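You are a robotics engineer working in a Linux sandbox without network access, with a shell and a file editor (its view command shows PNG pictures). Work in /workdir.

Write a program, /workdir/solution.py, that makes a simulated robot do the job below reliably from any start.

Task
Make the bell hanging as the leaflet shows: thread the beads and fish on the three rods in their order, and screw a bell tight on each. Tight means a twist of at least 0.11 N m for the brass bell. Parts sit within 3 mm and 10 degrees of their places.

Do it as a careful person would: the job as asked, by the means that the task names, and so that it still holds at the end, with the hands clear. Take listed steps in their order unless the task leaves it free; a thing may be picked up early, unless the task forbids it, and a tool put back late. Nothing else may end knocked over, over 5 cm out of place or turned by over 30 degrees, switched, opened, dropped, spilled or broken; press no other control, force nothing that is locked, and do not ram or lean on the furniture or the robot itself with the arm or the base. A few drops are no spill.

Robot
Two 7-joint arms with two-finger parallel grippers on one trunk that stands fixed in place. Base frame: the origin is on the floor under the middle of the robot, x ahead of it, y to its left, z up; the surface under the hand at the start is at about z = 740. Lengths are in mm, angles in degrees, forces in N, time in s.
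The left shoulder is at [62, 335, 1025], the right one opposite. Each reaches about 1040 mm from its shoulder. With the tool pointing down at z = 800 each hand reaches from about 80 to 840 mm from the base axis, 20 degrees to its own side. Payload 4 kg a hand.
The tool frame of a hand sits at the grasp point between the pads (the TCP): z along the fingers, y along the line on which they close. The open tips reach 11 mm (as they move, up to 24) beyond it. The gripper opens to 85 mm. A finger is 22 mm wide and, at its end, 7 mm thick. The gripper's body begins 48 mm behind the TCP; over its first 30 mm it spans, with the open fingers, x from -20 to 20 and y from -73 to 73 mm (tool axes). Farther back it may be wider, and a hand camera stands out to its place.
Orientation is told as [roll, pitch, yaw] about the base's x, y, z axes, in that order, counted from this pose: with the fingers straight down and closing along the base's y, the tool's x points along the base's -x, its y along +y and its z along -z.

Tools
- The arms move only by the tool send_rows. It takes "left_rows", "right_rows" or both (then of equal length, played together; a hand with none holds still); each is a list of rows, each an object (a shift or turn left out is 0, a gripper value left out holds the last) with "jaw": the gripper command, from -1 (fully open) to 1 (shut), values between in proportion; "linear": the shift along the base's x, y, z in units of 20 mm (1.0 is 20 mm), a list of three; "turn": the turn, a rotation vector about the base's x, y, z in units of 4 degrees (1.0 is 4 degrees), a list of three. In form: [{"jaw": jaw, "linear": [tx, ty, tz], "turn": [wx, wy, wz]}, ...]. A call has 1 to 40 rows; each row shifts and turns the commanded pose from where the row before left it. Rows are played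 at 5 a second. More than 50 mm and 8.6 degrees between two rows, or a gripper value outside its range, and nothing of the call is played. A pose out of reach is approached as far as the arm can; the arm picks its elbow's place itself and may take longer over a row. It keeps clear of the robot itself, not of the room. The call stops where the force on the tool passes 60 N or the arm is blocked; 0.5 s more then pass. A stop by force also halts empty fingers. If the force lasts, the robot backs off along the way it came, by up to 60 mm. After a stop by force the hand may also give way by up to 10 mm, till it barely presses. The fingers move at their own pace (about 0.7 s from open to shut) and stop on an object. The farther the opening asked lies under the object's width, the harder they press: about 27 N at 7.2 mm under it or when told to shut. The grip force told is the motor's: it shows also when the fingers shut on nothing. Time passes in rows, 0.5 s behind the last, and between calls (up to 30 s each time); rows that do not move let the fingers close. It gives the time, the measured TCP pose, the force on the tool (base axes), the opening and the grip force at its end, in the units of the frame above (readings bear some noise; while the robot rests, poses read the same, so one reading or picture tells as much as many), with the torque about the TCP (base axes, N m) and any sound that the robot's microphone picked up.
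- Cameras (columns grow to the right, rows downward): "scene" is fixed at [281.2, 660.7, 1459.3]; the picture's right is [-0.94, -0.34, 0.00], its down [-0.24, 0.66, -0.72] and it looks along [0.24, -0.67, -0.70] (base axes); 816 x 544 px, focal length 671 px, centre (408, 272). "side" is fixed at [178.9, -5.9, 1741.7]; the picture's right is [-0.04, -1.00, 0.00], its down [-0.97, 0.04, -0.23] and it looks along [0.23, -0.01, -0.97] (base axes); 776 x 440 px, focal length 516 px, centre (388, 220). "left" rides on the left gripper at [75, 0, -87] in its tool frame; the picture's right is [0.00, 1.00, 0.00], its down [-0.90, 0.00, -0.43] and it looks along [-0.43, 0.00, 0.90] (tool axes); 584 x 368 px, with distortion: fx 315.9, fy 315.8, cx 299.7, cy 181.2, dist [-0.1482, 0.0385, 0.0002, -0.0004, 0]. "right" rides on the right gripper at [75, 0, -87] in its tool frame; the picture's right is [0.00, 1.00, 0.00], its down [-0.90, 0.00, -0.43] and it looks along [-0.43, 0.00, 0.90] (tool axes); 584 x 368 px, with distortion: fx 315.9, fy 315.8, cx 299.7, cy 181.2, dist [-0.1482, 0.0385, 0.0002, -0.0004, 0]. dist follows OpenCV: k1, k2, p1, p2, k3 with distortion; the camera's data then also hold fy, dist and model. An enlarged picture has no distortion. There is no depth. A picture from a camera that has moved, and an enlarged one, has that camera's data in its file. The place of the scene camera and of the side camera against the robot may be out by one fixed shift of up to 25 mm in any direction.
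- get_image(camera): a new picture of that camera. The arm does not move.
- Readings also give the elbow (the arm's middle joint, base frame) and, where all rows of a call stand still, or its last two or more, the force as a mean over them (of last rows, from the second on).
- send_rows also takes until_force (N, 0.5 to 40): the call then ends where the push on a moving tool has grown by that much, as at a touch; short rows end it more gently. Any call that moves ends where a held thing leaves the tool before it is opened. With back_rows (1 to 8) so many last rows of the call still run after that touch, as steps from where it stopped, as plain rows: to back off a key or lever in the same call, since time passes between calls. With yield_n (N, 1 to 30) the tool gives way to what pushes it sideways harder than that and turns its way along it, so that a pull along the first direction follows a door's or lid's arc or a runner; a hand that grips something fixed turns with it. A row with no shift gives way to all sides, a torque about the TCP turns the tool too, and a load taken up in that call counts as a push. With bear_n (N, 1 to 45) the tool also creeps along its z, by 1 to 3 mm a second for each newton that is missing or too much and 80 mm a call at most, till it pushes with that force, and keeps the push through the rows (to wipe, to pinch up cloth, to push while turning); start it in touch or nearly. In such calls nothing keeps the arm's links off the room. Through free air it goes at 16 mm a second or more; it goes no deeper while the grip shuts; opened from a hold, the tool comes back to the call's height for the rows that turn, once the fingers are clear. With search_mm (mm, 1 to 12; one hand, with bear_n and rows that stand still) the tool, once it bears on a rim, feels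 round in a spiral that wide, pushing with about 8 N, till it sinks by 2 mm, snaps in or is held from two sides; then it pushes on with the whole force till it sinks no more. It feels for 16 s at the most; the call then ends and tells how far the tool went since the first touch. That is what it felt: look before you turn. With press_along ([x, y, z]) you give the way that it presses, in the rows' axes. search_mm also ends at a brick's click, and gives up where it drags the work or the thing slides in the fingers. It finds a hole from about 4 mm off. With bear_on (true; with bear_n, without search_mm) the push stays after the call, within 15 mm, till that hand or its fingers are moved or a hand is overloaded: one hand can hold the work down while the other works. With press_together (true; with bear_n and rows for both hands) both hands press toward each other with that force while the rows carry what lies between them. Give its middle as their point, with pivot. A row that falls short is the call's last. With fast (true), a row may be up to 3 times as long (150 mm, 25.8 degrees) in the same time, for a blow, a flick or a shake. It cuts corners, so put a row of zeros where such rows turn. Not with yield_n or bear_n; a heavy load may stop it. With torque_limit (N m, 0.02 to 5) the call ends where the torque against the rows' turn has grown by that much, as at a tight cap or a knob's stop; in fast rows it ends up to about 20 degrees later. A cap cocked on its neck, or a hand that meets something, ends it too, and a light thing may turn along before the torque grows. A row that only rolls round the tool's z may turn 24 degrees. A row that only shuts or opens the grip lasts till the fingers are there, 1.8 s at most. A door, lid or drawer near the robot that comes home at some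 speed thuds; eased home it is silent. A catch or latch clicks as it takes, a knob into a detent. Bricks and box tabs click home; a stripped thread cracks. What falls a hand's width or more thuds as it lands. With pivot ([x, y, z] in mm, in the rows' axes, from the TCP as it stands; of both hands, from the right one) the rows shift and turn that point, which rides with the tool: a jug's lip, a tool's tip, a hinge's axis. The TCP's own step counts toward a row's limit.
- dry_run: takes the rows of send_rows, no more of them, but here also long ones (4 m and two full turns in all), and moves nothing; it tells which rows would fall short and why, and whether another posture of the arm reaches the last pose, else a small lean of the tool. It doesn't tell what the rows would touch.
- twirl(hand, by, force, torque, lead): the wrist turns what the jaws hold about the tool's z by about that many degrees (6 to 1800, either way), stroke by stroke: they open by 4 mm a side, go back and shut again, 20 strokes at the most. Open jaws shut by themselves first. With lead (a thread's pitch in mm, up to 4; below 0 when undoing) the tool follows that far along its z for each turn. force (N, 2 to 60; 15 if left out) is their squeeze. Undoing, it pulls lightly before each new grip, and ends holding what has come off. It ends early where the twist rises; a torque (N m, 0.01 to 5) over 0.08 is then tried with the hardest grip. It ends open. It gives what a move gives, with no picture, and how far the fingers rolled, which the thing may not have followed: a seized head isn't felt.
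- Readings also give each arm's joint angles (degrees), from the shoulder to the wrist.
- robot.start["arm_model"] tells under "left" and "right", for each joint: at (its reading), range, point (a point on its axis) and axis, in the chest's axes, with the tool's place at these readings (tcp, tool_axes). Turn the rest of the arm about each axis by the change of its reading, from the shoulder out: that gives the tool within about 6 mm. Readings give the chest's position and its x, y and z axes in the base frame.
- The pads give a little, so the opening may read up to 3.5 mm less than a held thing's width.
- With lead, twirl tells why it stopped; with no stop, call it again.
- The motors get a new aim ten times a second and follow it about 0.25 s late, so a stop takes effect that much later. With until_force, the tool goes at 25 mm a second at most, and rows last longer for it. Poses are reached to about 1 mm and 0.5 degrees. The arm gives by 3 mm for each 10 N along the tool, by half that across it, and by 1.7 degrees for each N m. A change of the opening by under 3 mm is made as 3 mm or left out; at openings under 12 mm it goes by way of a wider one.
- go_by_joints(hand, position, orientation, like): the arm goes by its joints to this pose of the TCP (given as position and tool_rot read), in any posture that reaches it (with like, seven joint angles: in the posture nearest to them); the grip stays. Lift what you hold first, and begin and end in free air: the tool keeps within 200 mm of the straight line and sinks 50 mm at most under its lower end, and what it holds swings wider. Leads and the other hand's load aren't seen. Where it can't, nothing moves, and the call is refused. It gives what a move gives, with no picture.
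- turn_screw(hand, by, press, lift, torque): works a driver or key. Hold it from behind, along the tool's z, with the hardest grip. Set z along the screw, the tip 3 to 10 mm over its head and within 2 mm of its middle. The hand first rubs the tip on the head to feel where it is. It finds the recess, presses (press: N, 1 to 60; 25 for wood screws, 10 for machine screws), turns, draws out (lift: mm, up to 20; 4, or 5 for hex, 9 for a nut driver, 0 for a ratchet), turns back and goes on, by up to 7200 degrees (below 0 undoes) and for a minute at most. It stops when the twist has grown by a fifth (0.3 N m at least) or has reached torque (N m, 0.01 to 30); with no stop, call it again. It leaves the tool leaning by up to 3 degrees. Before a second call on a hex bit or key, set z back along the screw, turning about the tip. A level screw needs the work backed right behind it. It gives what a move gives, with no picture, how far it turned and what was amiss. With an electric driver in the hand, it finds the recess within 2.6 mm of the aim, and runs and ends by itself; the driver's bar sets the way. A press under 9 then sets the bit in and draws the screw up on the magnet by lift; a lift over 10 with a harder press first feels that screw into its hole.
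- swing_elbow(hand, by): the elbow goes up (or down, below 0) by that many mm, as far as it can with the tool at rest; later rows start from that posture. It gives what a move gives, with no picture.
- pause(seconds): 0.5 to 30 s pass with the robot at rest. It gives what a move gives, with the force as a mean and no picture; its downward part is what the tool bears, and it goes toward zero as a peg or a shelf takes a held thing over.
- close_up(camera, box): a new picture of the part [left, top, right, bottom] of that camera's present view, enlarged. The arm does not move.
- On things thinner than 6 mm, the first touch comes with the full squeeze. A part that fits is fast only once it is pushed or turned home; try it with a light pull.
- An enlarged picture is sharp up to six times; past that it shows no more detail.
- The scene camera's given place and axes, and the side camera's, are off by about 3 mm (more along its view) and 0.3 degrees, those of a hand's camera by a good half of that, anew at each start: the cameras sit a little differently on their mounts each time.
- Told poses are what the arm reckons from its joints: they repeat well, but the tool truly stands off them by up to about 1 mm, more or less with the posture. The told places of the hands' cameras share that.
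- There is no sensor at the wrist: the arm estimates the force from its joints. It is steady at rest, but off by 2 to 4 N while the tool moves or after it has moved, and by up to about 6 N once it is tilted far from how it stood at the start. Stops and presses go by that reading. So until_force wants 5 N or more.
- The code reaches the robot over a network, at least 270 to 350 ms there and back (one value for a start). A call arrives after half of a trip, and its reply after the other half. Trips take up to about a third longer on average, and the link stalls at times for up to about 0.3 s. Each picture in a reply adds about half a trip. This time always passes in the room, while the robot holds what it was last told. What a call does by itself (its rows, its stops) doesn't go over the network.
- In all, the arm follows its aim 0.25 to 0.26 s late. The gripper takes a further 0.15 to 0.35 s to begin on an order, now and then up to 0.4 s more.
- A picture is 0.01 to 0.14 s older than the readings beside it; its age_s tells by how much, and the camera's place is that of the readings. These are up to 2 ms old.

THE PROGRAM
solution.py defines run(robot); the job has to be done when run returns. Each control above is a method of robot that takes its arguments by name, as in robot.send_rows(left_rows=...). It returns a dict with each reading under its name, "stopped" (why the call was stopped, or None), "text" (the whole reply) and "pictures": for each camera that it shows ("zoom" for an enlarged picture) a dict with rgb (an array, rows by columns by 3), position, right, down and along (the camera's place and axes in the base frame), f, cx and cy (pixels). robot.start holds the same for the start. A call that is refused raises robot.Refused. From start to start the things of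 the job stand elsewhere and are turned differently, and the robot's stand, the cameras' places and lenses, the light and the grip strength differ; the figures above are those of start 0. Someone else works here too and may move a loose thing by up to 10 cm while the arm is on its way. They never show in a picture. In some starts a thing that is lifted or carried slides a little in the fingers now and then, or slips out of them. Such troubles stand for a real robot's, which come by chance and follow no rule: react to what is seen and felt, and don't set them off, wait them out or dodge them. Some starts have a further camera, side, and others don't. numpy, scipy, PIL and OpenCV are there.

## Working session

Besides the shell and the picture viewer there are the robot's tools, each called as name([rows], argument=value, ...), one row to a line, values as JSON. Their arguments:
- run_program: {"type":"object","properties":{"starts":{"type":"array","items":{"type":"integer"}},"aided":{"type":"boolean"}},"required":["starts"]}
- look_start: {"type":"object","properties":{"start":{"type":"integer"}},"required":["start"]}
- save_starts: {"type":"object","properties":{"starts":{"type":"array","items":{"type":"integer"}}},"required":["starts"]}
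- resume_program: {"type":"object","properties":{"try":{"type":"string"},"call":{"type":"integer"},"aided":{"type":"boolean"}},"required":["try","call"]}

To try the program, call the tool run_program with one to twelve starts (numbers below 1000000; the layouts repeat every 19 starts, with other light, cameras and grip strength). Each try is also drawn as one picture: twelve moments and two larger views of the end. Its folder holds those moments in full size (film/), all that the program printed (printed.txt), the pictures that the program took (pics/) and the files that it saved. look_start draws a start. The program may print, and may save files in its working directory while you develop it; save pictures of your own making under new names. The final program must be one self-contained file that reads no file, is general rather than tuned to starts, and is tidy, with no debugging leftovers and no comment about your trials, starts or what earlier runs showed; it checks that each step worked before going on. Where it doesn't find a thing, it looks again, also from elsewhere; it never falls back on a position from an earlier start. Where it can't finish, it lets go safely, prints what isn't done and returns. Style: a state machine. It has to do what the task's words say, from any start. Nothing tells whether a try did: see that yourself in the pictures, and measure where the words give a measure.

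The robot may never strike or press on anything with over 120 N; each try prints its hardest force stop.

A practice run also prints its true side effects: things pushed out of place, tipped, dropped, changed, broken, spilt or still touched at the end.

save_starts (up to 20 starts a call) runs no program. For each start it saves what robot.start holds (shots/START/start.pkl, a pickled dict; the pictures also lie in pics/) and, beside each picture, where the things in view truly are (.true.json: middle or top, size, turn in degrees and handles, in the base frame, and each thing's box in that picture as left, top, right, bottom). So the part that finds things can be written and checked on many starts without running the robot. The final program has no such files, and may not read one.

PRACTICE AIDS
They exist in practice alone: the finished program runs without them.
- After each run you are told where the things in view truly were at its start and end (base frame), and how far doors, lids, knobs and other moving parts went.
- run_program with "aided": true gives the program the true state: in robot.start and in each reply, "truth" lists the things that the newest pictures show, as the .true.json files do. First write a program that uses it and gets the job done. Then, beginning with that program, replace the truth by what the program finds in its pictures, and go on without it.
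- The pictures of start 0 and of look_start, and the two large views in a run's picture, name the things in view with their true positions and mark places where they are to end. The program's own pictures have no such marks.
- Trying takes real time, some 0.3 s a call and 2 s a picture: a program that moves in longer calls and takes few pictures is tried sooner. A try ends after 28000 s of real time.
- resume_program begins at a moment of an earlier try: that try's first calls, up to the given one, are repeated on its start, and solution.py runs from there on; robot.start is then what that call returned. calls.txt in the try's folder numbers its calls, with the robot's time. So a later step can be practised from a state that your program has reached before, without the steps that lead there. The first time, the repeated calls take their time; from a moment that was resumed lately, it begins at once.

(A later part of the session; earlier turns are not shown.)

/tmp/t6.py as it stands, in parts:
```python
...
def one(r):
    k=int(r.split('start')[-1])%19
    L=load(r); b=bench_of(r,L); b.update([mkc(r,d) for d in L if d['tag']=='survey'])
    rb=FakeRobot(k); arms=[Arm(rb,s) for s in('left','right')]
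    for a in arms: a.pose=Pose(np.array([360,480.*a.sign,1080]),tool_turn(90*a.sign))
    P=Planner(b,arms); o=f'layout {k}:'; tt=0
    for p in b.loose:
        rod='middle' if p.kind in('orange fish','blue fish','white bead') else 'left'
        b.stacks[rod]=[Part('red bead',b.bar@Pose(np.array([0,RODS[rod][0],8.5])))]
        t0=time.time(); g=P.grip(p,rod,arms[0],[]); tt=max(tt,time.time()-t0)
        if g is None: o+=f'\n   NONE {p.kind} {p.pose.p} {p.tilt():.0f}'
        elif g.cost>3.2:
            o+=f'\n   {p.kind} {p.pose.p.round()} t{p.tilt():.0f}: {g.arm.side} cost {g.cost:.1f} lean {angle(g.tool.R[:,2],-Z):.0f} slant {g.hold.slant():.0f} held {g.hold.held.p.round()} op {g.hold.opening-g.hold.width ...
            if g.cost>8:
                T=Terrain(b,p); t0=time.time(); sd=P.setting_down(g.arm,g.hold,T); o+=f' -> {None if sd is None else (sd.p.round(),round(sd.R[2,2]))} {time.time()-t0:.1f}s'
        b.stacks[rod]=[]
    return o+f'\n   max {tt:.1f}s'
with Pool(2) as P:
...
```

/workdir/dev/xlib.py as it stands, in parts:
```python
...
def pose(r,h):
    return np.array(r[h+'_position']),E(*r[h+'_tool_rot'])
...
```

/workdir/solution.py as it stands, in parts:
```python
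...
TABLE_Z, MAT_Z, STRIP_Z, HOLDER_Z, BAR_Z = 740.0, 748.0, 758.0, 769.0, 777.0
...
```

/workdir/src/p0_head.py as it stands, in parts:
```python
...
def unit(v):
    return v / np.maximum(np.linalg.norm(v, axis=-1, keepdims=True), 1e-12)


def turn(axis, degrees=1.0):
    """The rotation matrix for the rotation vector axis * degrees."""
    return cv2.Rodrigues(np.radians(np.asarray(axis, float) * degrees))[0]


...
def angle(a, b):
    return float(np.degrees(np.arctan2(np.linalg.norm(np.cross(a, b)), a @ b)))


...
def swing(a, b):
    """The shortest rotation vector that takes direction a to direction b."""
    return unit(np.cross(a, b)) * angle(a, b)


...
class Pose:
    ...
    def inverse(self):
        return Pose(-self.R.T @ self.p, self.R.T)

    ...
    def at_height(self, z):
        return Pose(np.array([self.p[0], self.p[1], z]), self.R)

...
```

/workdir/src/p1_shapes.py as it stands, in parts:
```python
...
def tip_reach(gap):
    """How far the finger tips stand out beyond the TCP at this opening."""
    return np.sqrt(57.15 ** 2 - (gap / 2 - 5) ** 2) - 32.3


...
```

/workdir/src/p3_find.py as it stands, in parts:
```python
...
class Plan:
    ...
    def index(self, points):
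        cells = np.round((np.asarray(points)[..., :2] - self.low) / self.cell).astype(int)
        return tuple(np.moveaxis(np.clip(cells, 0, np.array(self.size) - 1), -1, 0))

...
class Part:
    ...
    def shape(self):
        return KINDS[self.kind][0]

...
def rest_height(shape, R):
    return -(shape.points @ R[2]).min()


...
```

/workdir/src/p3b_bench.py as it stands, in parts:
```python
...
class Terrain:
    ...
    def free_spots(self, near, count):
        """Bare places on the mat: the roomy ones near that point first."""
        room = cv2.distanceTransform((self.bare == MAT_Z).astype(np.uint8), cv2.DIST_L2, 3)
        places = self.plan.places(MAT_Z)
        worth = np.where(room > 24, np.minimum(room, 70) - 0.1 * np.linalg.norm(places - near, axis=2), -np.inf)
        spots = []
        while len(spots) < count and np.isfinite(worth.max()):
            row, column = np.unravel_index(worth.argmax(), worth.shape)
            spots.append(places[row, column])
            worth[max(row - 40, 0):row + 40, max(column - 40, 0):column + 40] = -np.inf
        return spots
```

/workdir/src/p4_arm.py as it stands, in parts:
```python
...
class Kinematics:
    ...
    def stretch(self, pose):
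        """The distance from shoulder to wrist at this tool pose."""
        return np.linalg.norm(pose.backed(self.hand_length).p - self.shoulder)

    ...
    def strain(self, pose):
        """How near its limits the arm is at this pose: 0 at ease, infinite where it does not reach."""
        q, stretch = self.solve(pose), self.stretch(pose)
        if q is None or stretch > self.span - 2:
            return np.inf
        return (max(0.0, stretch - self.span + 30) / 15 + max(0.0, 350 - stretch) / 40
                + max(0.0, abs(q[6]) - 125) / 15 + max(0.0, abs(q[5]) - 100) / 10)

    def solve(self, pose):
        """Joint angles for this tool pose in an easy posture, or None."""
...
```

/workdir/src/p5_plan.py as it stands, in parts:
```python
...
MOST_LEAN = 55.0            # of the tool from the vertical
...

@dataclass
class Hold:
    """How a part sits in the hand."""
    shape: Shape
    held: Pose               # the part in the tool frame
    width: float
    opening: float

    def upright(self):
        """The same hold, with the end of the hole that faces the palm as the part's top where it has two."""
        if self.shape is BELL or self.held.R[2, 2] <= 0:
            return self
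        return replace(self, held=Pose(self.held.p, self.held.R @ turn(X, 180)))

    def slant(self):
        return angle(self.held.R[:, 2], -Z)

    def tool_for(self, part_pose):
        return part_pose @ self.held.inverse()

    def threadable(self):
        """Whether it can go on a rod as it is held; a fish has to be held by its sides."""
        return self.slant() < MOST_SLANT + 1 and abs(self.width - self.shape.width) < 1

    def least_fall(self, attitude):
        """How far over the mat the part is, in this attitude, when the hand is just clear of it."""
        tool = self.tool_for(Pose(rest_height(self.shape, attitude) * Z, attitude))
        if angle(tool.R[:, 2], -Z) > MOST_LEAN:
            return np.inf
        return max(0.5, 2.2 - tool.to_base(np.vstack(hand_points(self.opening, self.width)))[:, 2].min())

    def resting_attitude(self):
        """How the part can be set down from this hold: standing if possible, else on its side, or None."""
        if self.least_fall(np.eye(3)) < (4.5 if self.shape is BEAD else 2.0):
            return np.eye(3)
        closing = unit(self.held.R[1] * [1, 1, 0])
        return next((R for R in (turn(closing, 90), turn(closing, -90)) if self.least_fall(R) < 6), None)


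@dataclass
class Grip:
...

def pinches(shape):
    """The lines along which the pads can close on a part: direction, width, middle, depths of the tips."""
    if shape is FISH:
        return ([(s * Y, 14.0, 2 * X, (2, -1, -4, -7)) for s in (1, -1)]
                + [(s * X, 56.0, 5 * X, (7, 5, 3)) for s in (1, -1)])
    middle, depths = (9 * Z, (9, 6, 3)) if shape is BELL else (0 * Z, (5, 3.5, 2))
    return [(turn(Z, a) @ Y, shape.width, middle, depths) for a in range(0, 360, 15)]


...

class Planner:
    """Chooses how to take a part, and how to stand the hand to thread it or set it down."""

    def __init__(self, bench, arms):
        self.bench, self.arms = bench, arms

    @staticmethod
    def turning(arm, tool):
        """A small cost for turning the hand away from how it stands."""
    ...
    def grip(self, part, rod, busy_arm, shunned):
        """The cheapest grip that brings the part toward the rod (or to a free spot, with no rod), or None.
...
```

```bash
cd /workdir && python - <<'E'
s=open('src/p5_plan.py').read()
a=s.index('def pinches('); b=s.index('class Planner')
s=s[:a]+'''@dataclass
class Pinch:
    """A line along which the pads can close on a part, in the part's frame."""
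    closing: np.ndarray
    width: float
    middle: np.ndarray
    depths: tuple            # how far the tips may reach past the middle, the best first
    sides: tuple = (0, 3, -3, 6, -6)


def pinches(shape):
    ends = [Pinch(s * Z, 2 * shape.half_height, 0 * Z, (5, 3, 1)) for s in (1, -1)]
    if shape is FISH:
        return (ends + [Pinch(s * Y, 14.0, 2 * X, (2, -1, -4, -7), (0, 4, -4, 9, -9)) for s in (1, -1)]
                + [Pinch(s * X, 56.0, 5 * X, (5, 3, 1, -1)) for s in (1, -1)])
    middle, depths = (9 * Z, (9, 6, 3)) if shape is BELL else (0 * Z, (5, 3.5, 2))
    return ends + [Pinch(turn(Z, a) @ Y, shape.width, middle, depths) for a in range(0, 360, 15)]


def approaches(part):
    """The ways in which the hand can come at the part, cheapest first: cost, tool axes (part frame), pinch."""
    found = []
    for pinch in pinches(part.shape):
        closing = pinch.closing
        for slant in range(-180, 180, 10) if abs(part.pose.R[2] @ closing) < 0.5 else ():
            along = turn(closing, slant) @ (Y if closing[2] else -Z)
            lean, off_hole = angle(part.pose.R @ along, -Z), angle(along, -Z)
            if part.shape is not BELL:
                off_hole = min(off_hole, 180 - off_hole)
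            if lean <= MOST_LEAN:
                found.append((lean / 20 + off_hole / 14, np.c_[np.cross(closing, along), closing, along], pinch))
    return sorted(found, key=lambda approach: approach[0])


def holds(part, R, pinch):
    """The holds of one approach, cheapest first: cost, tool pose, hold.

    They differ by where the part comes to lie on the pads, and by the opening.
    """
    options = [(0.4 * (pinch.depths[0] - depth) + 0.25 * abs(side) + (11 - spare) / 3, depth, side, spare)
               for depth in pinch.depths for side in pinch.sides for spare in (11, 7)]
    for cost, depth, side, spare in sorted(options):
        tool = Pose(pinch.middle + R @ [side, 0, depth - tip_reach(pinch.width)], R)
        yield cost, part.pose @ tool, Hold(part.shape, tool.inverse(), pinch.width, pinch.width + spare).upright()


'''+s[b:]
s=s.replace('''        closing = unit(self.held.R[1] * [1, 1, 0])
        return next((R for R in (turn(closing, 90), turn(closing, -90)) if self.least_fall(R) < 6), None)
''','''        on_side = turn(swing(unit(self.held.R[2] * [self.shape is not FISH, 1, 0]), -Z))
        return on_side if self.least_fall(on_side) < 6 else None
''')
open('src/p5_plan.py','w').write(s)
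s=open('src/p3b_bench.py').read()
s=s.replace("(self.bare == MAT_Z).astype","(np.abs(self.bare - MAT_Z) < 1).astype")
open('src/p3b_bench.py','w').write(s)
s=open('src/p4_arm.py').read()
s=s.replace('''        q, stretch = self.solve(pose), self.stretch(pose)
        if q is None or stretch > self.span - 2:
''','''        stretch = self.stretch(pose)
        q = self.solve(pose) if stretch < self.span - 2 else None
        if q is None:
''')
open('src/p4_arm.py','w').write(s)
s=open('/tmp/t6.py').read()
s=s.replace("g.cost>3.2","g.cost>5").replace("op {g.hold.opening","w {g.hold.width:.0f} op {g.hold.opening")
s=s.replace("        b.stacks[rod]=[]\n","""                if sd is not None and sd.R[2,2]<.5:
                    old=p.pose; p.pose=sd.at_height(748+rest_height(p.shape,sd.R)); g=P.grip(p,rod,g.arm,[]); p.pose=old
                    o+=f'\\n        then {g.arm.side} cost {g.cost:.1f} lean {angle(g.tool.R[:,2],-Z):.0f} slant {g.hold.slant():.0f} held {g.hold.held.p.round()} w {g.hold.width:.0f}' if g else ' then NONE'
        b.stacks[rod]=[]
""")
open('/tmp/t6.py','w').write(s)
E
OMP_NUM_THREADS=1 python /tmp/t6.py
```

```text
layout 3:
   blue fish [321. 191. 773.] t0: left cost 5.3 lean 0 slant 0 held [-2.  0. 32.] w 14 op 11
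   orange fish [320. 379. 746.] t103: left cost 27.3 lean 9 slant 70 held [-3.  5. 21.] w 56 op 11 -> (array([347., 112., 756.]), 0) 0.3s
        then left cost 16.9 lean 40 slant 50 held [ 6.  5. 19.] w 56
   bell [ 424. -229.  764.] t72: left cost 6.5 lean 43 slant 30 held [ 4.  0. 22.] w 33 op 11
   max 2.9s
layout 8:
   blue fish [293. 290. 761.] t15: left cost 5.6 lean 17 slant 30 held [ 2.  0. 22.] w 14 op 11
   bell [ 474. -343.  757.] t90: right cost 16.2 lean 40 slant 50 held [ 7. -0. 23.] w 33 op 11 -> None 0.1s
   max 2.5s
layout 10:
   orange fish [319. 114. 747.] t90: left cost 21.3 lean 40 slant 50 held [ 3. -5. 21.] w 56 op 7 -> None 0.1s
   bell [561. -79. 766.] t72: left cost 8.6 lean 43 slant 30 held [-2. -0. 28.] w 33 op 11 -> None 0.1s
   max 3.4s
layout 11:
   bell [ 501. -282.  765.] t65: right cost 5.3 lean 36 slant 30 held [-4.  0. 22.] w 33 op 11
   bell [ 402. -293.  763.] t71: left cost 8.5 lean 41 slant 30 held [ 4. -0. 22.] w 33 op 11 -> (array([445., -55., 768.]), 1) 0.2s
   max 2.3s
layout 12:
   green fish [224. -83. 750.] t94: left cost 23.7 lean 4 slant 90 held [-0.  0. 19.] w 29 op 11 -> None 0.2s
   max 3.6s
layout 1:
   max 14.7s
layout 16:
   red bead [568. 374. 751.] t89: left cost 16.1 lean 51 slant 40 held [-3.  0. 23.] w 21 op 11 -> None 0.2s
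   max 2.4s
layout 17:
   bell [ 530. -315.  754.] t65: right cost 5.5 lean 35 slant 30 held [ 4. -0. 22.] w 33 op 11
   bell [ 296. -264.  763.] t73: left cost 24.1 lean 13 slant 60 held [-8.  0. 19.] w 33 op 11 -> (array([333., -18., 766.]), 0) 0.1s
        then left cost 14.2 lean 40 slant 50 held [-7. -0. 20.] w 33
   max 8.2s
layout 18:
   max 3.3s
layout 2:
   bell [611.  87. 756.] t65: left cost 15.8 lean 15 slant 50 held [ 4. -0. 20.] w 33 op 11 -> (array([ 510., -133.,  768.]), 1) 0.1s
   max 4.6s
layout 4:
   green fish [468. 319. 748.] t88: left cost 16.8 lean 38 slant 50 held [ 6.  5. 19.] w 56 op 11 -> None 0.1s
   max 3.6s
layout 5:
   max 3.3s
```

```bash
cd /workdir && ls -la . src dev runs | head -100 && wc -l src/*.py && cat src/p0_head.py src/p1_shapes.py
```

```text
.:
total 56
drwxr-xr-x  9 agent agent  4096 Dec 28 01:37 .
drwxr-xr-x 22 root  root   4096 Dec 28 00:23 ..
drwxr-xr-x  2 agent agent  4096 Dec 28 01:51 dev
drwxr-xr-x  2 agent agent  4096 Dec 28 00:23 pics
drwxr-xr-x 23 agent agent  4096 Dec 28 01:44 runs
drwxr-xr-x 21 agent agent  4096 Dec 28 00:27 shots
-rw-r--r--  1 agent agent 14856 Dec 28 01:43 solution.py
drwxr-xr-x  2 agent agent  4096 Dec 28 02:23 src
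drwxr-xr-x  3 agent agent  4096 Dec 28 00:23 start0
drwxr-xr-x  2 agent agent  4096 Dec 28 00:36 view

dev:
total 3264
drwxr-xr-x 2 agent agent    4096 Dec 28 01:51 .
drwxr-xr-x 9 agent agent    4096 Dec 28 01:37 ..
-rw-r--r-- 1 agent agent    4444 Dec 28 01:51 cal.pkl
-rw-r--r-- 1 agent agent     637 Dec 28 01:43 data.py
-rw-r--r-- 1 agent agent    1535 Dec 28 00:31 e1.py
-rw-r--r-- 1 agent agent    1740 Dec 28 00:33 e2.py
-rw-r--r-- 1 agent agent    2359 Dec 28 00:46 e3.py
-rw-r--r-- 1 agent agent     462 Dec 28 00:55 e4.py
-rw-r--r-- 1 agent agent    2320 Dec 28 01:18 e5.py
-rw-r--r-- 1 agent agent    2086 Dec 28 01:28 e6.py
-rw-r--r-- 1 agent agent    3458 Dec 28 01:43 g1.py
-rw-r--r-- 1 agent agent 3271043 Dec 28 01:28 handlog.pkl
-rw-r--r-- 1 agent agent    2174 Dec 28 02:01 lab.py
-rw-r--r-- 1 agent agent     590 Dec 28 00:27 mont.py
-rw-r--r-- 1 agent agent     823 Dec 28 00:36 rect.py
-rw-r--r-- 1 agent agent     779 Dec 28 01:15 truth.py
-rw-r--r-- 1 agent agent    3924 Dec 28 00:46 xlib.py

runs:
total 92
drwxr-xr-x 23 agent agent 4096 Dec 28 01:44 .
drwxr-xr-x  9 agent agent 4096 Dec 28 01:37 ..
drwxr-xr-x  4 agent agent 4096 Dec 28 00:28 002_start0
drwxr-xr-x  4 agent agent 4096 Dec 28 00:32 003_start0
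drwxr-xr-x  4 agent agent 4096 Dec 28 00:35 004_start16
drwxr-xr-x  4 agent agent 4096 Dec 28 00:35 004_start3
drwxr-xr-x  4 agent agent 4096 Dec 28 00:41 005_start0
drwxr-xr-x  4 agent agent 4096 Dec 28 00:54 006_start0
drwxr-xr-x  4 agent agent 4096 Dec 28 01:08 007_start0
drwxr-xr-x  4 agent agent 4096 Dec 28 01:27 008_start0
drwxr-xr-x  4 agent agent 4096 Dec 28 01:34 009_start0
drwxr-xr-x  4 agent agent 4096 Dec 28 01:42 010_start22
drwxr-xr-x  4 agent agent 4096 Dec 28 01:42 010_start27
drwxr-xr-x  4 agent agent 4096 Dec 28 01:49 011_start124
drwxr-xr-x  4 agent agent 4096 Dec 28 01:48 011_start144
drwxr-xr-x  4 agent agent 4096 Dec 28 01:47 011_start164
drwxr-xr-x  4 agent agent 4096 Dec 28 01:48 011_start20
drwxr-xr-x  4 agent agent 4096 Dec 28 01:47 011_start206
drwxr-xr-x  4 agent agent 4096 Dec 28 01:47 011_start226
drwxr-xr-x  4 agent agent 4096 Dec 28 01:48 011_start246
drwxr-xr-x  4 agent agent 4096 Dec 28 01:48 011_start40
drwxr-xr-x  4 agent agent 4096 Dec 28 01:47 011_start61
drwxr-xr-x  4 agent agent 4096 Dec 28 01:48 011_start81

src:
total 80
drwxr-xr-x 2 agent agent  4096 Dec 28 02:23 .
drwxr-xr-x 9 agent agent  4096 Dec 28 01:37 ..
-rw-r--r-- 1 agent agent  3519 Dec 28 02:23 p0_head.py
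-rw-r--r-- 1 agent agent  6268 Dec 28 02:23 p1_shapes.py
-rw-r--r-- 1 agent agent 11368 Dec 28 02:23 p2_vision.py
-rw-r--r-- 1 agent agent 12052 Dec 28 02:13 p3_find.py
-rw-r--r-- 1 agent agent  9260 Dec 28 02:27 p3b_bench.py
-rw-r--r-- 1 agent agent 11723 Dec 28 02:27 p4_arm.py
-rw-r--r-- 1 agent agent  9124 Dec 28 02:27 p5_plan.py
  108 src/p0_head.py
  145 src/p1_shapes.py
  245 src/p2_vision.py
  251 src/p3_find.py
  174 src/p3b_bench.py
  247 src/p4_arm.py
  194 src/p5_plan.py
 1364 total
"""Threads the bell hanging as its leaflet shows and screws the three bells tight.

Lengths are in mm, angles in degrees, forces in N; places are in the base frame.
"""
from dataclasses import dataclass, field, replace
from enum import Enum, auto
from functools import lru_cache

import cv2
import numpy as np
from scipy.spatial.transform import Rotation

X, Y, Z = np.eye(3)
TOOL_DOWN = np.diag([-1.0, 1.0, -1.0])

# Heights and sizes of the kit.
TABLE_Z, MAT_Z, STRIP_Z, HOLDER_Z, BAR_Z = 740.0, 748.0, 758.0, 769.0, 777.0
BAR_SIZE, HOLDER_SIZE, MAT_SIZE, LEAFLET_SIZE = (40.0, 250.0), (90.0, 150.0), (322.0, 671.0), (297.0, 420.0)
LEAFLET_Z, LEAFLET_LEAN = 746.5, 28.5
STRIPS = [((254.0, 56.0), (-105, -35, 35, 105), 20.0),      # size, places and height of the pegs
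          ((194.0, 56.0), (-75, 0, 75), 8.0)]
ROD_RADIUS = 2.5
RODS = {"left": (90.0, 71.0), "middle": (0.0, 117.0), "right": (-90.0, 71.0)}  # place, length


# ---------------------------------------------------------------- geometry

def unit(v):
    return v / np.maximum(np.linalg.norm(v, axis=-1, keepdims=True), 1e-12)


def turn(axis, degrees=1.0):
    """The rotation matrix for the rotation vector axis * degrees."""
    return cv2.Rodrigues(np.radians(np.asarray(axis, float) * degrees))[0]


def turn_of(matrix):
    """The rotation vector of a rotation matrix, in degrees."""
    return Rotation.from_matrix(matrix).as_rotvec(degrees=True)


def angle(a, b):
    return float(np.degrees(np.arctan2(np.linalg.norm(np.cross(a, b)), a @ b)))


def wrap(degrees):
    return (degrees + 180.0) % 360.0 - 180.0


def swing(a, b):
    """The shortest rotation vector that takes direction a to direction b."""
    return unit(np.cross(a, b)) * angle(a, b)


def heading(v):
    return float(np.degrees(np.arctan2(v[1], v[0])))


def tool_turn(yaw, pitch=0.0):
    """Tool axes with the camera looking along yaw; pitch leans the fingers that way."""
    return turn(Z, yaw) @ turn(Y, -pitch) @ TOOL_DOWN


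@dataclass
class Pose:
    p: np.ndarray
    R: np.ndarray = field(default_factory=lambda: np.eye(3))

    def __matmul__(self, other):
        return Pose(self.p + self.R @ other.p, self.R @ other.R)

    def inverse(self):
        return Pose(-self.R.T @ self.p, self.R.T)

    def to_base(self, points):
        return np.asarray(points) @ self.R.T + self.p

    def to_local(self, points):
        return (np.asarray(points) - self.p) @ self.R

    def shifted(self, by):
        return Pose(self.p + by, self.R)

    def backed(self, by):
        """This tool pose drawn back along its fingers."""
        return self.shifted(-by * self.R[:, 2])

    def at_height(self, z):
        return Pose(np.array([self.p[0], self.p[1], z]), self.R)

    def lean_and_yaw(self):
        """A tool's axes, split into a lean from the vertical and a yaw."""
        lean = swing(-Z, self.R[:, 2])
        return lean, heading(-(turn(lean).T @ self.R)[:, 0])


def between(a, b, step, yaw_change=None):
    """Tool poses from a to b, at most step mm and 7 degrees apart."""
    (lean_a, yaw_a), (lean_b, yaw_b) = a.lean_and_yaw(), b.lean_and_yaw()
    if yaw_change is None:
        yaw_change = wrap(yaw_b - yaw_a)
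    sweep = np.linalg.norm(lean_b - lean_a) + abs(yaw_change)
    count = int(np.ceil(max(np.linalg.norm(b.p - a.p) / step, sweep / 7.0, 1e-6)))
    return [Pose(a.p + s * (b.p - a.p),
                 turn(lean_a + s * (lean_b - lean_a)) @ tool_turn(yaw_a + s * yaw_change))
            for s in np.arange(1, count + 1) / count]


# ---------------------------------------------------------------- shapes

def ring(radius, z, count=40):
    a = np.linspace(0, 2 * np.pi, count, endpoint=False)
    return np.c_[radius * np.cos(a), radius * np.sin(a), np.full(count, z)]


def lathe(profile, count=40):
    return np.vstack([ring(r, z, count) for r, z in profile])


def box_corners(low, high):
    return np.array([[x, y, z] for x in (low[0], high[0]) for y in (low[1], high[1])
                     for z in (low[2], high[2])], float)


def rectangle(size, grow=0.0):
    return np.array([[1, 1, 0], [-1, 1, 0], [-1, -1, 0], [1, -1, 0]]) * np.r_[np.array(size) / 2 + grow, 0]


def block(size, depth, grow=0.0):
    """The corners of a box whose top is a rectangle about the origin."""
    return np.vstack([rectangle(size, grow), rectangle(size, grow) - depth * Z])


def fish_slab(outline, bevel=0.7):
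    """A convex side outline (x, z) drawn out to the fish's thickness, with its edges broken."""
    outline = np.array(outline, float)
    inner = outline - bevel * unit(outline - outline.mean(0))
    return np.vstack([np.insert(o, 1, y, axis=1)
                      for o, y in ((outline, 7 - bevel), (outline, bevel - 7), (inner, 7), (inner, -7))])


@dataclass
class Crease:
    """A closed sharp edge that shows inside a shape's outline."""
    line: np.ndarray
    facing: np.ndarray
    weight: float
    lighter: int = 0         # 1 where its outside is the lighter side, -1 its inside, 0 either
    seen_within: float = 80.0


@dataclass
class Shape:
    """A rigid thing as convex pieces, with the sharp edges that show inside its outline."""
    name: str
    pieces: list
    creases: list = ()
    half_height: float = 0.0
    width: float = 0.0       # between the pads, when held for threading

    def __post_init__(self):
        self.points = np.vstack(self.pieces)
        self.radius = np.linalg.norm(self.points, axis=1).max()


def hole_creases(z, mouth):
    """The chamfered ends of a bore along z."""
    return [crease for s in (1, -1) for crease in (Crease(ring(mouth, s * z), s * Z, 0.7),
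                                                   Crease(ring(2.9, s * (z - mouth + 2.9)), s * Z, 1.5, 1, 50))]


def bead_shape():
    half = [(10.47, 3.0), (10.0, 5.0), (8.9, 6.9), (7.25, 8.5)]
    creases = hole_creases(8.5, 4.15) + [Crease(ring(7.25, s * 8.5), s * Z, 0.7) for s in (1, -1)]
    return Shape("bead", [lathe(half + [(r, -z) for r, z in half])], creases, 8.5, 21.0)


def fish_shape():
    """The hole runs along z through the origin; the tail points along x."""
    a = np.linspace(0, 2 * np.pi, 48, endpoint=False)
    body = np.c_[np.minimum(23 * np.cos(a), 21.9), np.clip(15.5 * np.sin(a), -14.5, 14.5)]
    fins = [[(20.5, 0), (21.9, s * 4.8), (34.1, s * 12.2), (31.4, 0)] for s in (1, -1)]
    side = np.r_[body[3:46], [(21.9, -4.8), (34.1, -12.2), (31.4, 0), (34.1, 12.2), (21.9, 4.8)]]
    creases = hole_creases(14.5, 3.9) + [Crease(np.insert(side * 0.985, 1, s * 6.7, axis=1), s * Y, 0.3)
                                    for s in (1, -1)]
    return Shape("fish", [fish_slab(o) for o in [body] + fins], creases, 14.5, 14.0)


def bell_shape():
    """The mouth opens along z."""
    cup = [(7.0, -10.5), (10.6, -8.3), (13.5, -5.2), (15.3, -1.7), (16.1, 2.0), (16.2, 17.0)]
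    pieces = [lathe([(7.0, -20.0), (7.0, -9.5)]), lathe(cup), lathe([(16.2, 16.5), (17.3, 19.0), (17.3, 20.0)])]
    creases = [Crease(ring(17.3, 20.0), Z, 0.5), Crease(ring(16.1, 20.0), Z, 1.5, 1),
               Crease(ring(3.0, 15.5), Z, 2.0, -1, 45)]
    return Shape("bell", pieces, creases, 20.0, 33.2)


def rod_shape(y, length):
    """A rod, from the middle of the bar's top; the bar runs along y."""
    return Shape("rod", [lathe([(ROD_RADIUS, 0), (ROD_RADIUS, length - 1.2), (1.4, length)], 24) + y * Y])


def plate(size):
    return Shape("plate", [rectangle(size)])


BEAD, FISH, BELL, BAR = bead_shape(), fish_shape(), bell_shape(), plate(BAR_SIZE)
LEAFLET = Shape("leaflet", [rectangle(LEAFLET_SIZE) + LEAFLET_SIZE[0] / 2 * X])   # from its lower edge
ROD_SHAPES = {name: rod_shape(*rod) for name, rod in RODS.items()}


def tip_reach(gap):
    """How far the finger tips stand out beyond the TCP at this opening."""
    return np.sqrt(57.15 ** 2 - (gap / 2 - 5) ** 2) - 32.3


def hand_boxes(gap, shut_to=None):
    """The hand as boxes (low and high corner) in its tool frame, pads first.

    With shut_to, the fingers take up all the room that they sweep in closing to that opening.
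    """
    shut_to = gap if shut_to is None else shut_to
    inner, outer, tip, root = shut_to / 2, gap / 2, tip_reach(shut_to), tip_reach(gap)
    finger = [((-11, inner, root - 38), (11, outer + 7, tip)),
              ((-10, inner + 7, root - 42), (10, outer + 14, tip - 6)),
              ((-14, inner, root - 64), (14, outer + 33, tip - 41))]
    boxes = [box for low, high in finger
             for box in ((low, high), ((low[0], -high[1], low[2]), (high[0], -low[1], high[2])))]
    boxes += [((-18, -outer - 42, -50), (18, -min(inner, 9), tip - 60)),
              ((-18, min(inner, 9), -50), (18, outer + 42, tip - 60)),
              ((-20, -73, -100), (20, 73, -48)),        # body
              ((-57, -17, -126), (-30, 17, -82)),       # box opposite the camera
              ((62, -15, -122), (99, 15, -83)),         # camera
              ((30, -8, -135), (70, 8, -100)),          # its stalk
              ((30, -49, -182), (76, 49, -143)),        # module on the wrist
              ((-40, -40, -200), (40, 40, -98)),
              ((-48, -48, -360), (48, 48, -200))]
    return np.array(boxes, float)


@lru_cache(maxsize=None)
def hand_points(opening, width):
    """Points on the skin of the fingers, and of the rest of the hand, as it shuts from opening to width."""
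    skins = []
    for i, (low, high) in enumerate(hand_boxes(opening, width)):
        if high[2] < -60:
            low, high = low - 3, high + 3
        counts = np.ceil((high - low) / (3 if i < 4 else 5 if high[2] > -135 else 15)).astype(int) + 1
        grid = np.stack(np.meshgrid(*map(np.linspace, low, high, counts)), -1).reshape(-1, 3)
        skins.append(grid[np.any((grid == low) | (grid == high), axis=1)])
    return np.vstack(skins[:4]), np.vstack(skins[4:])
```

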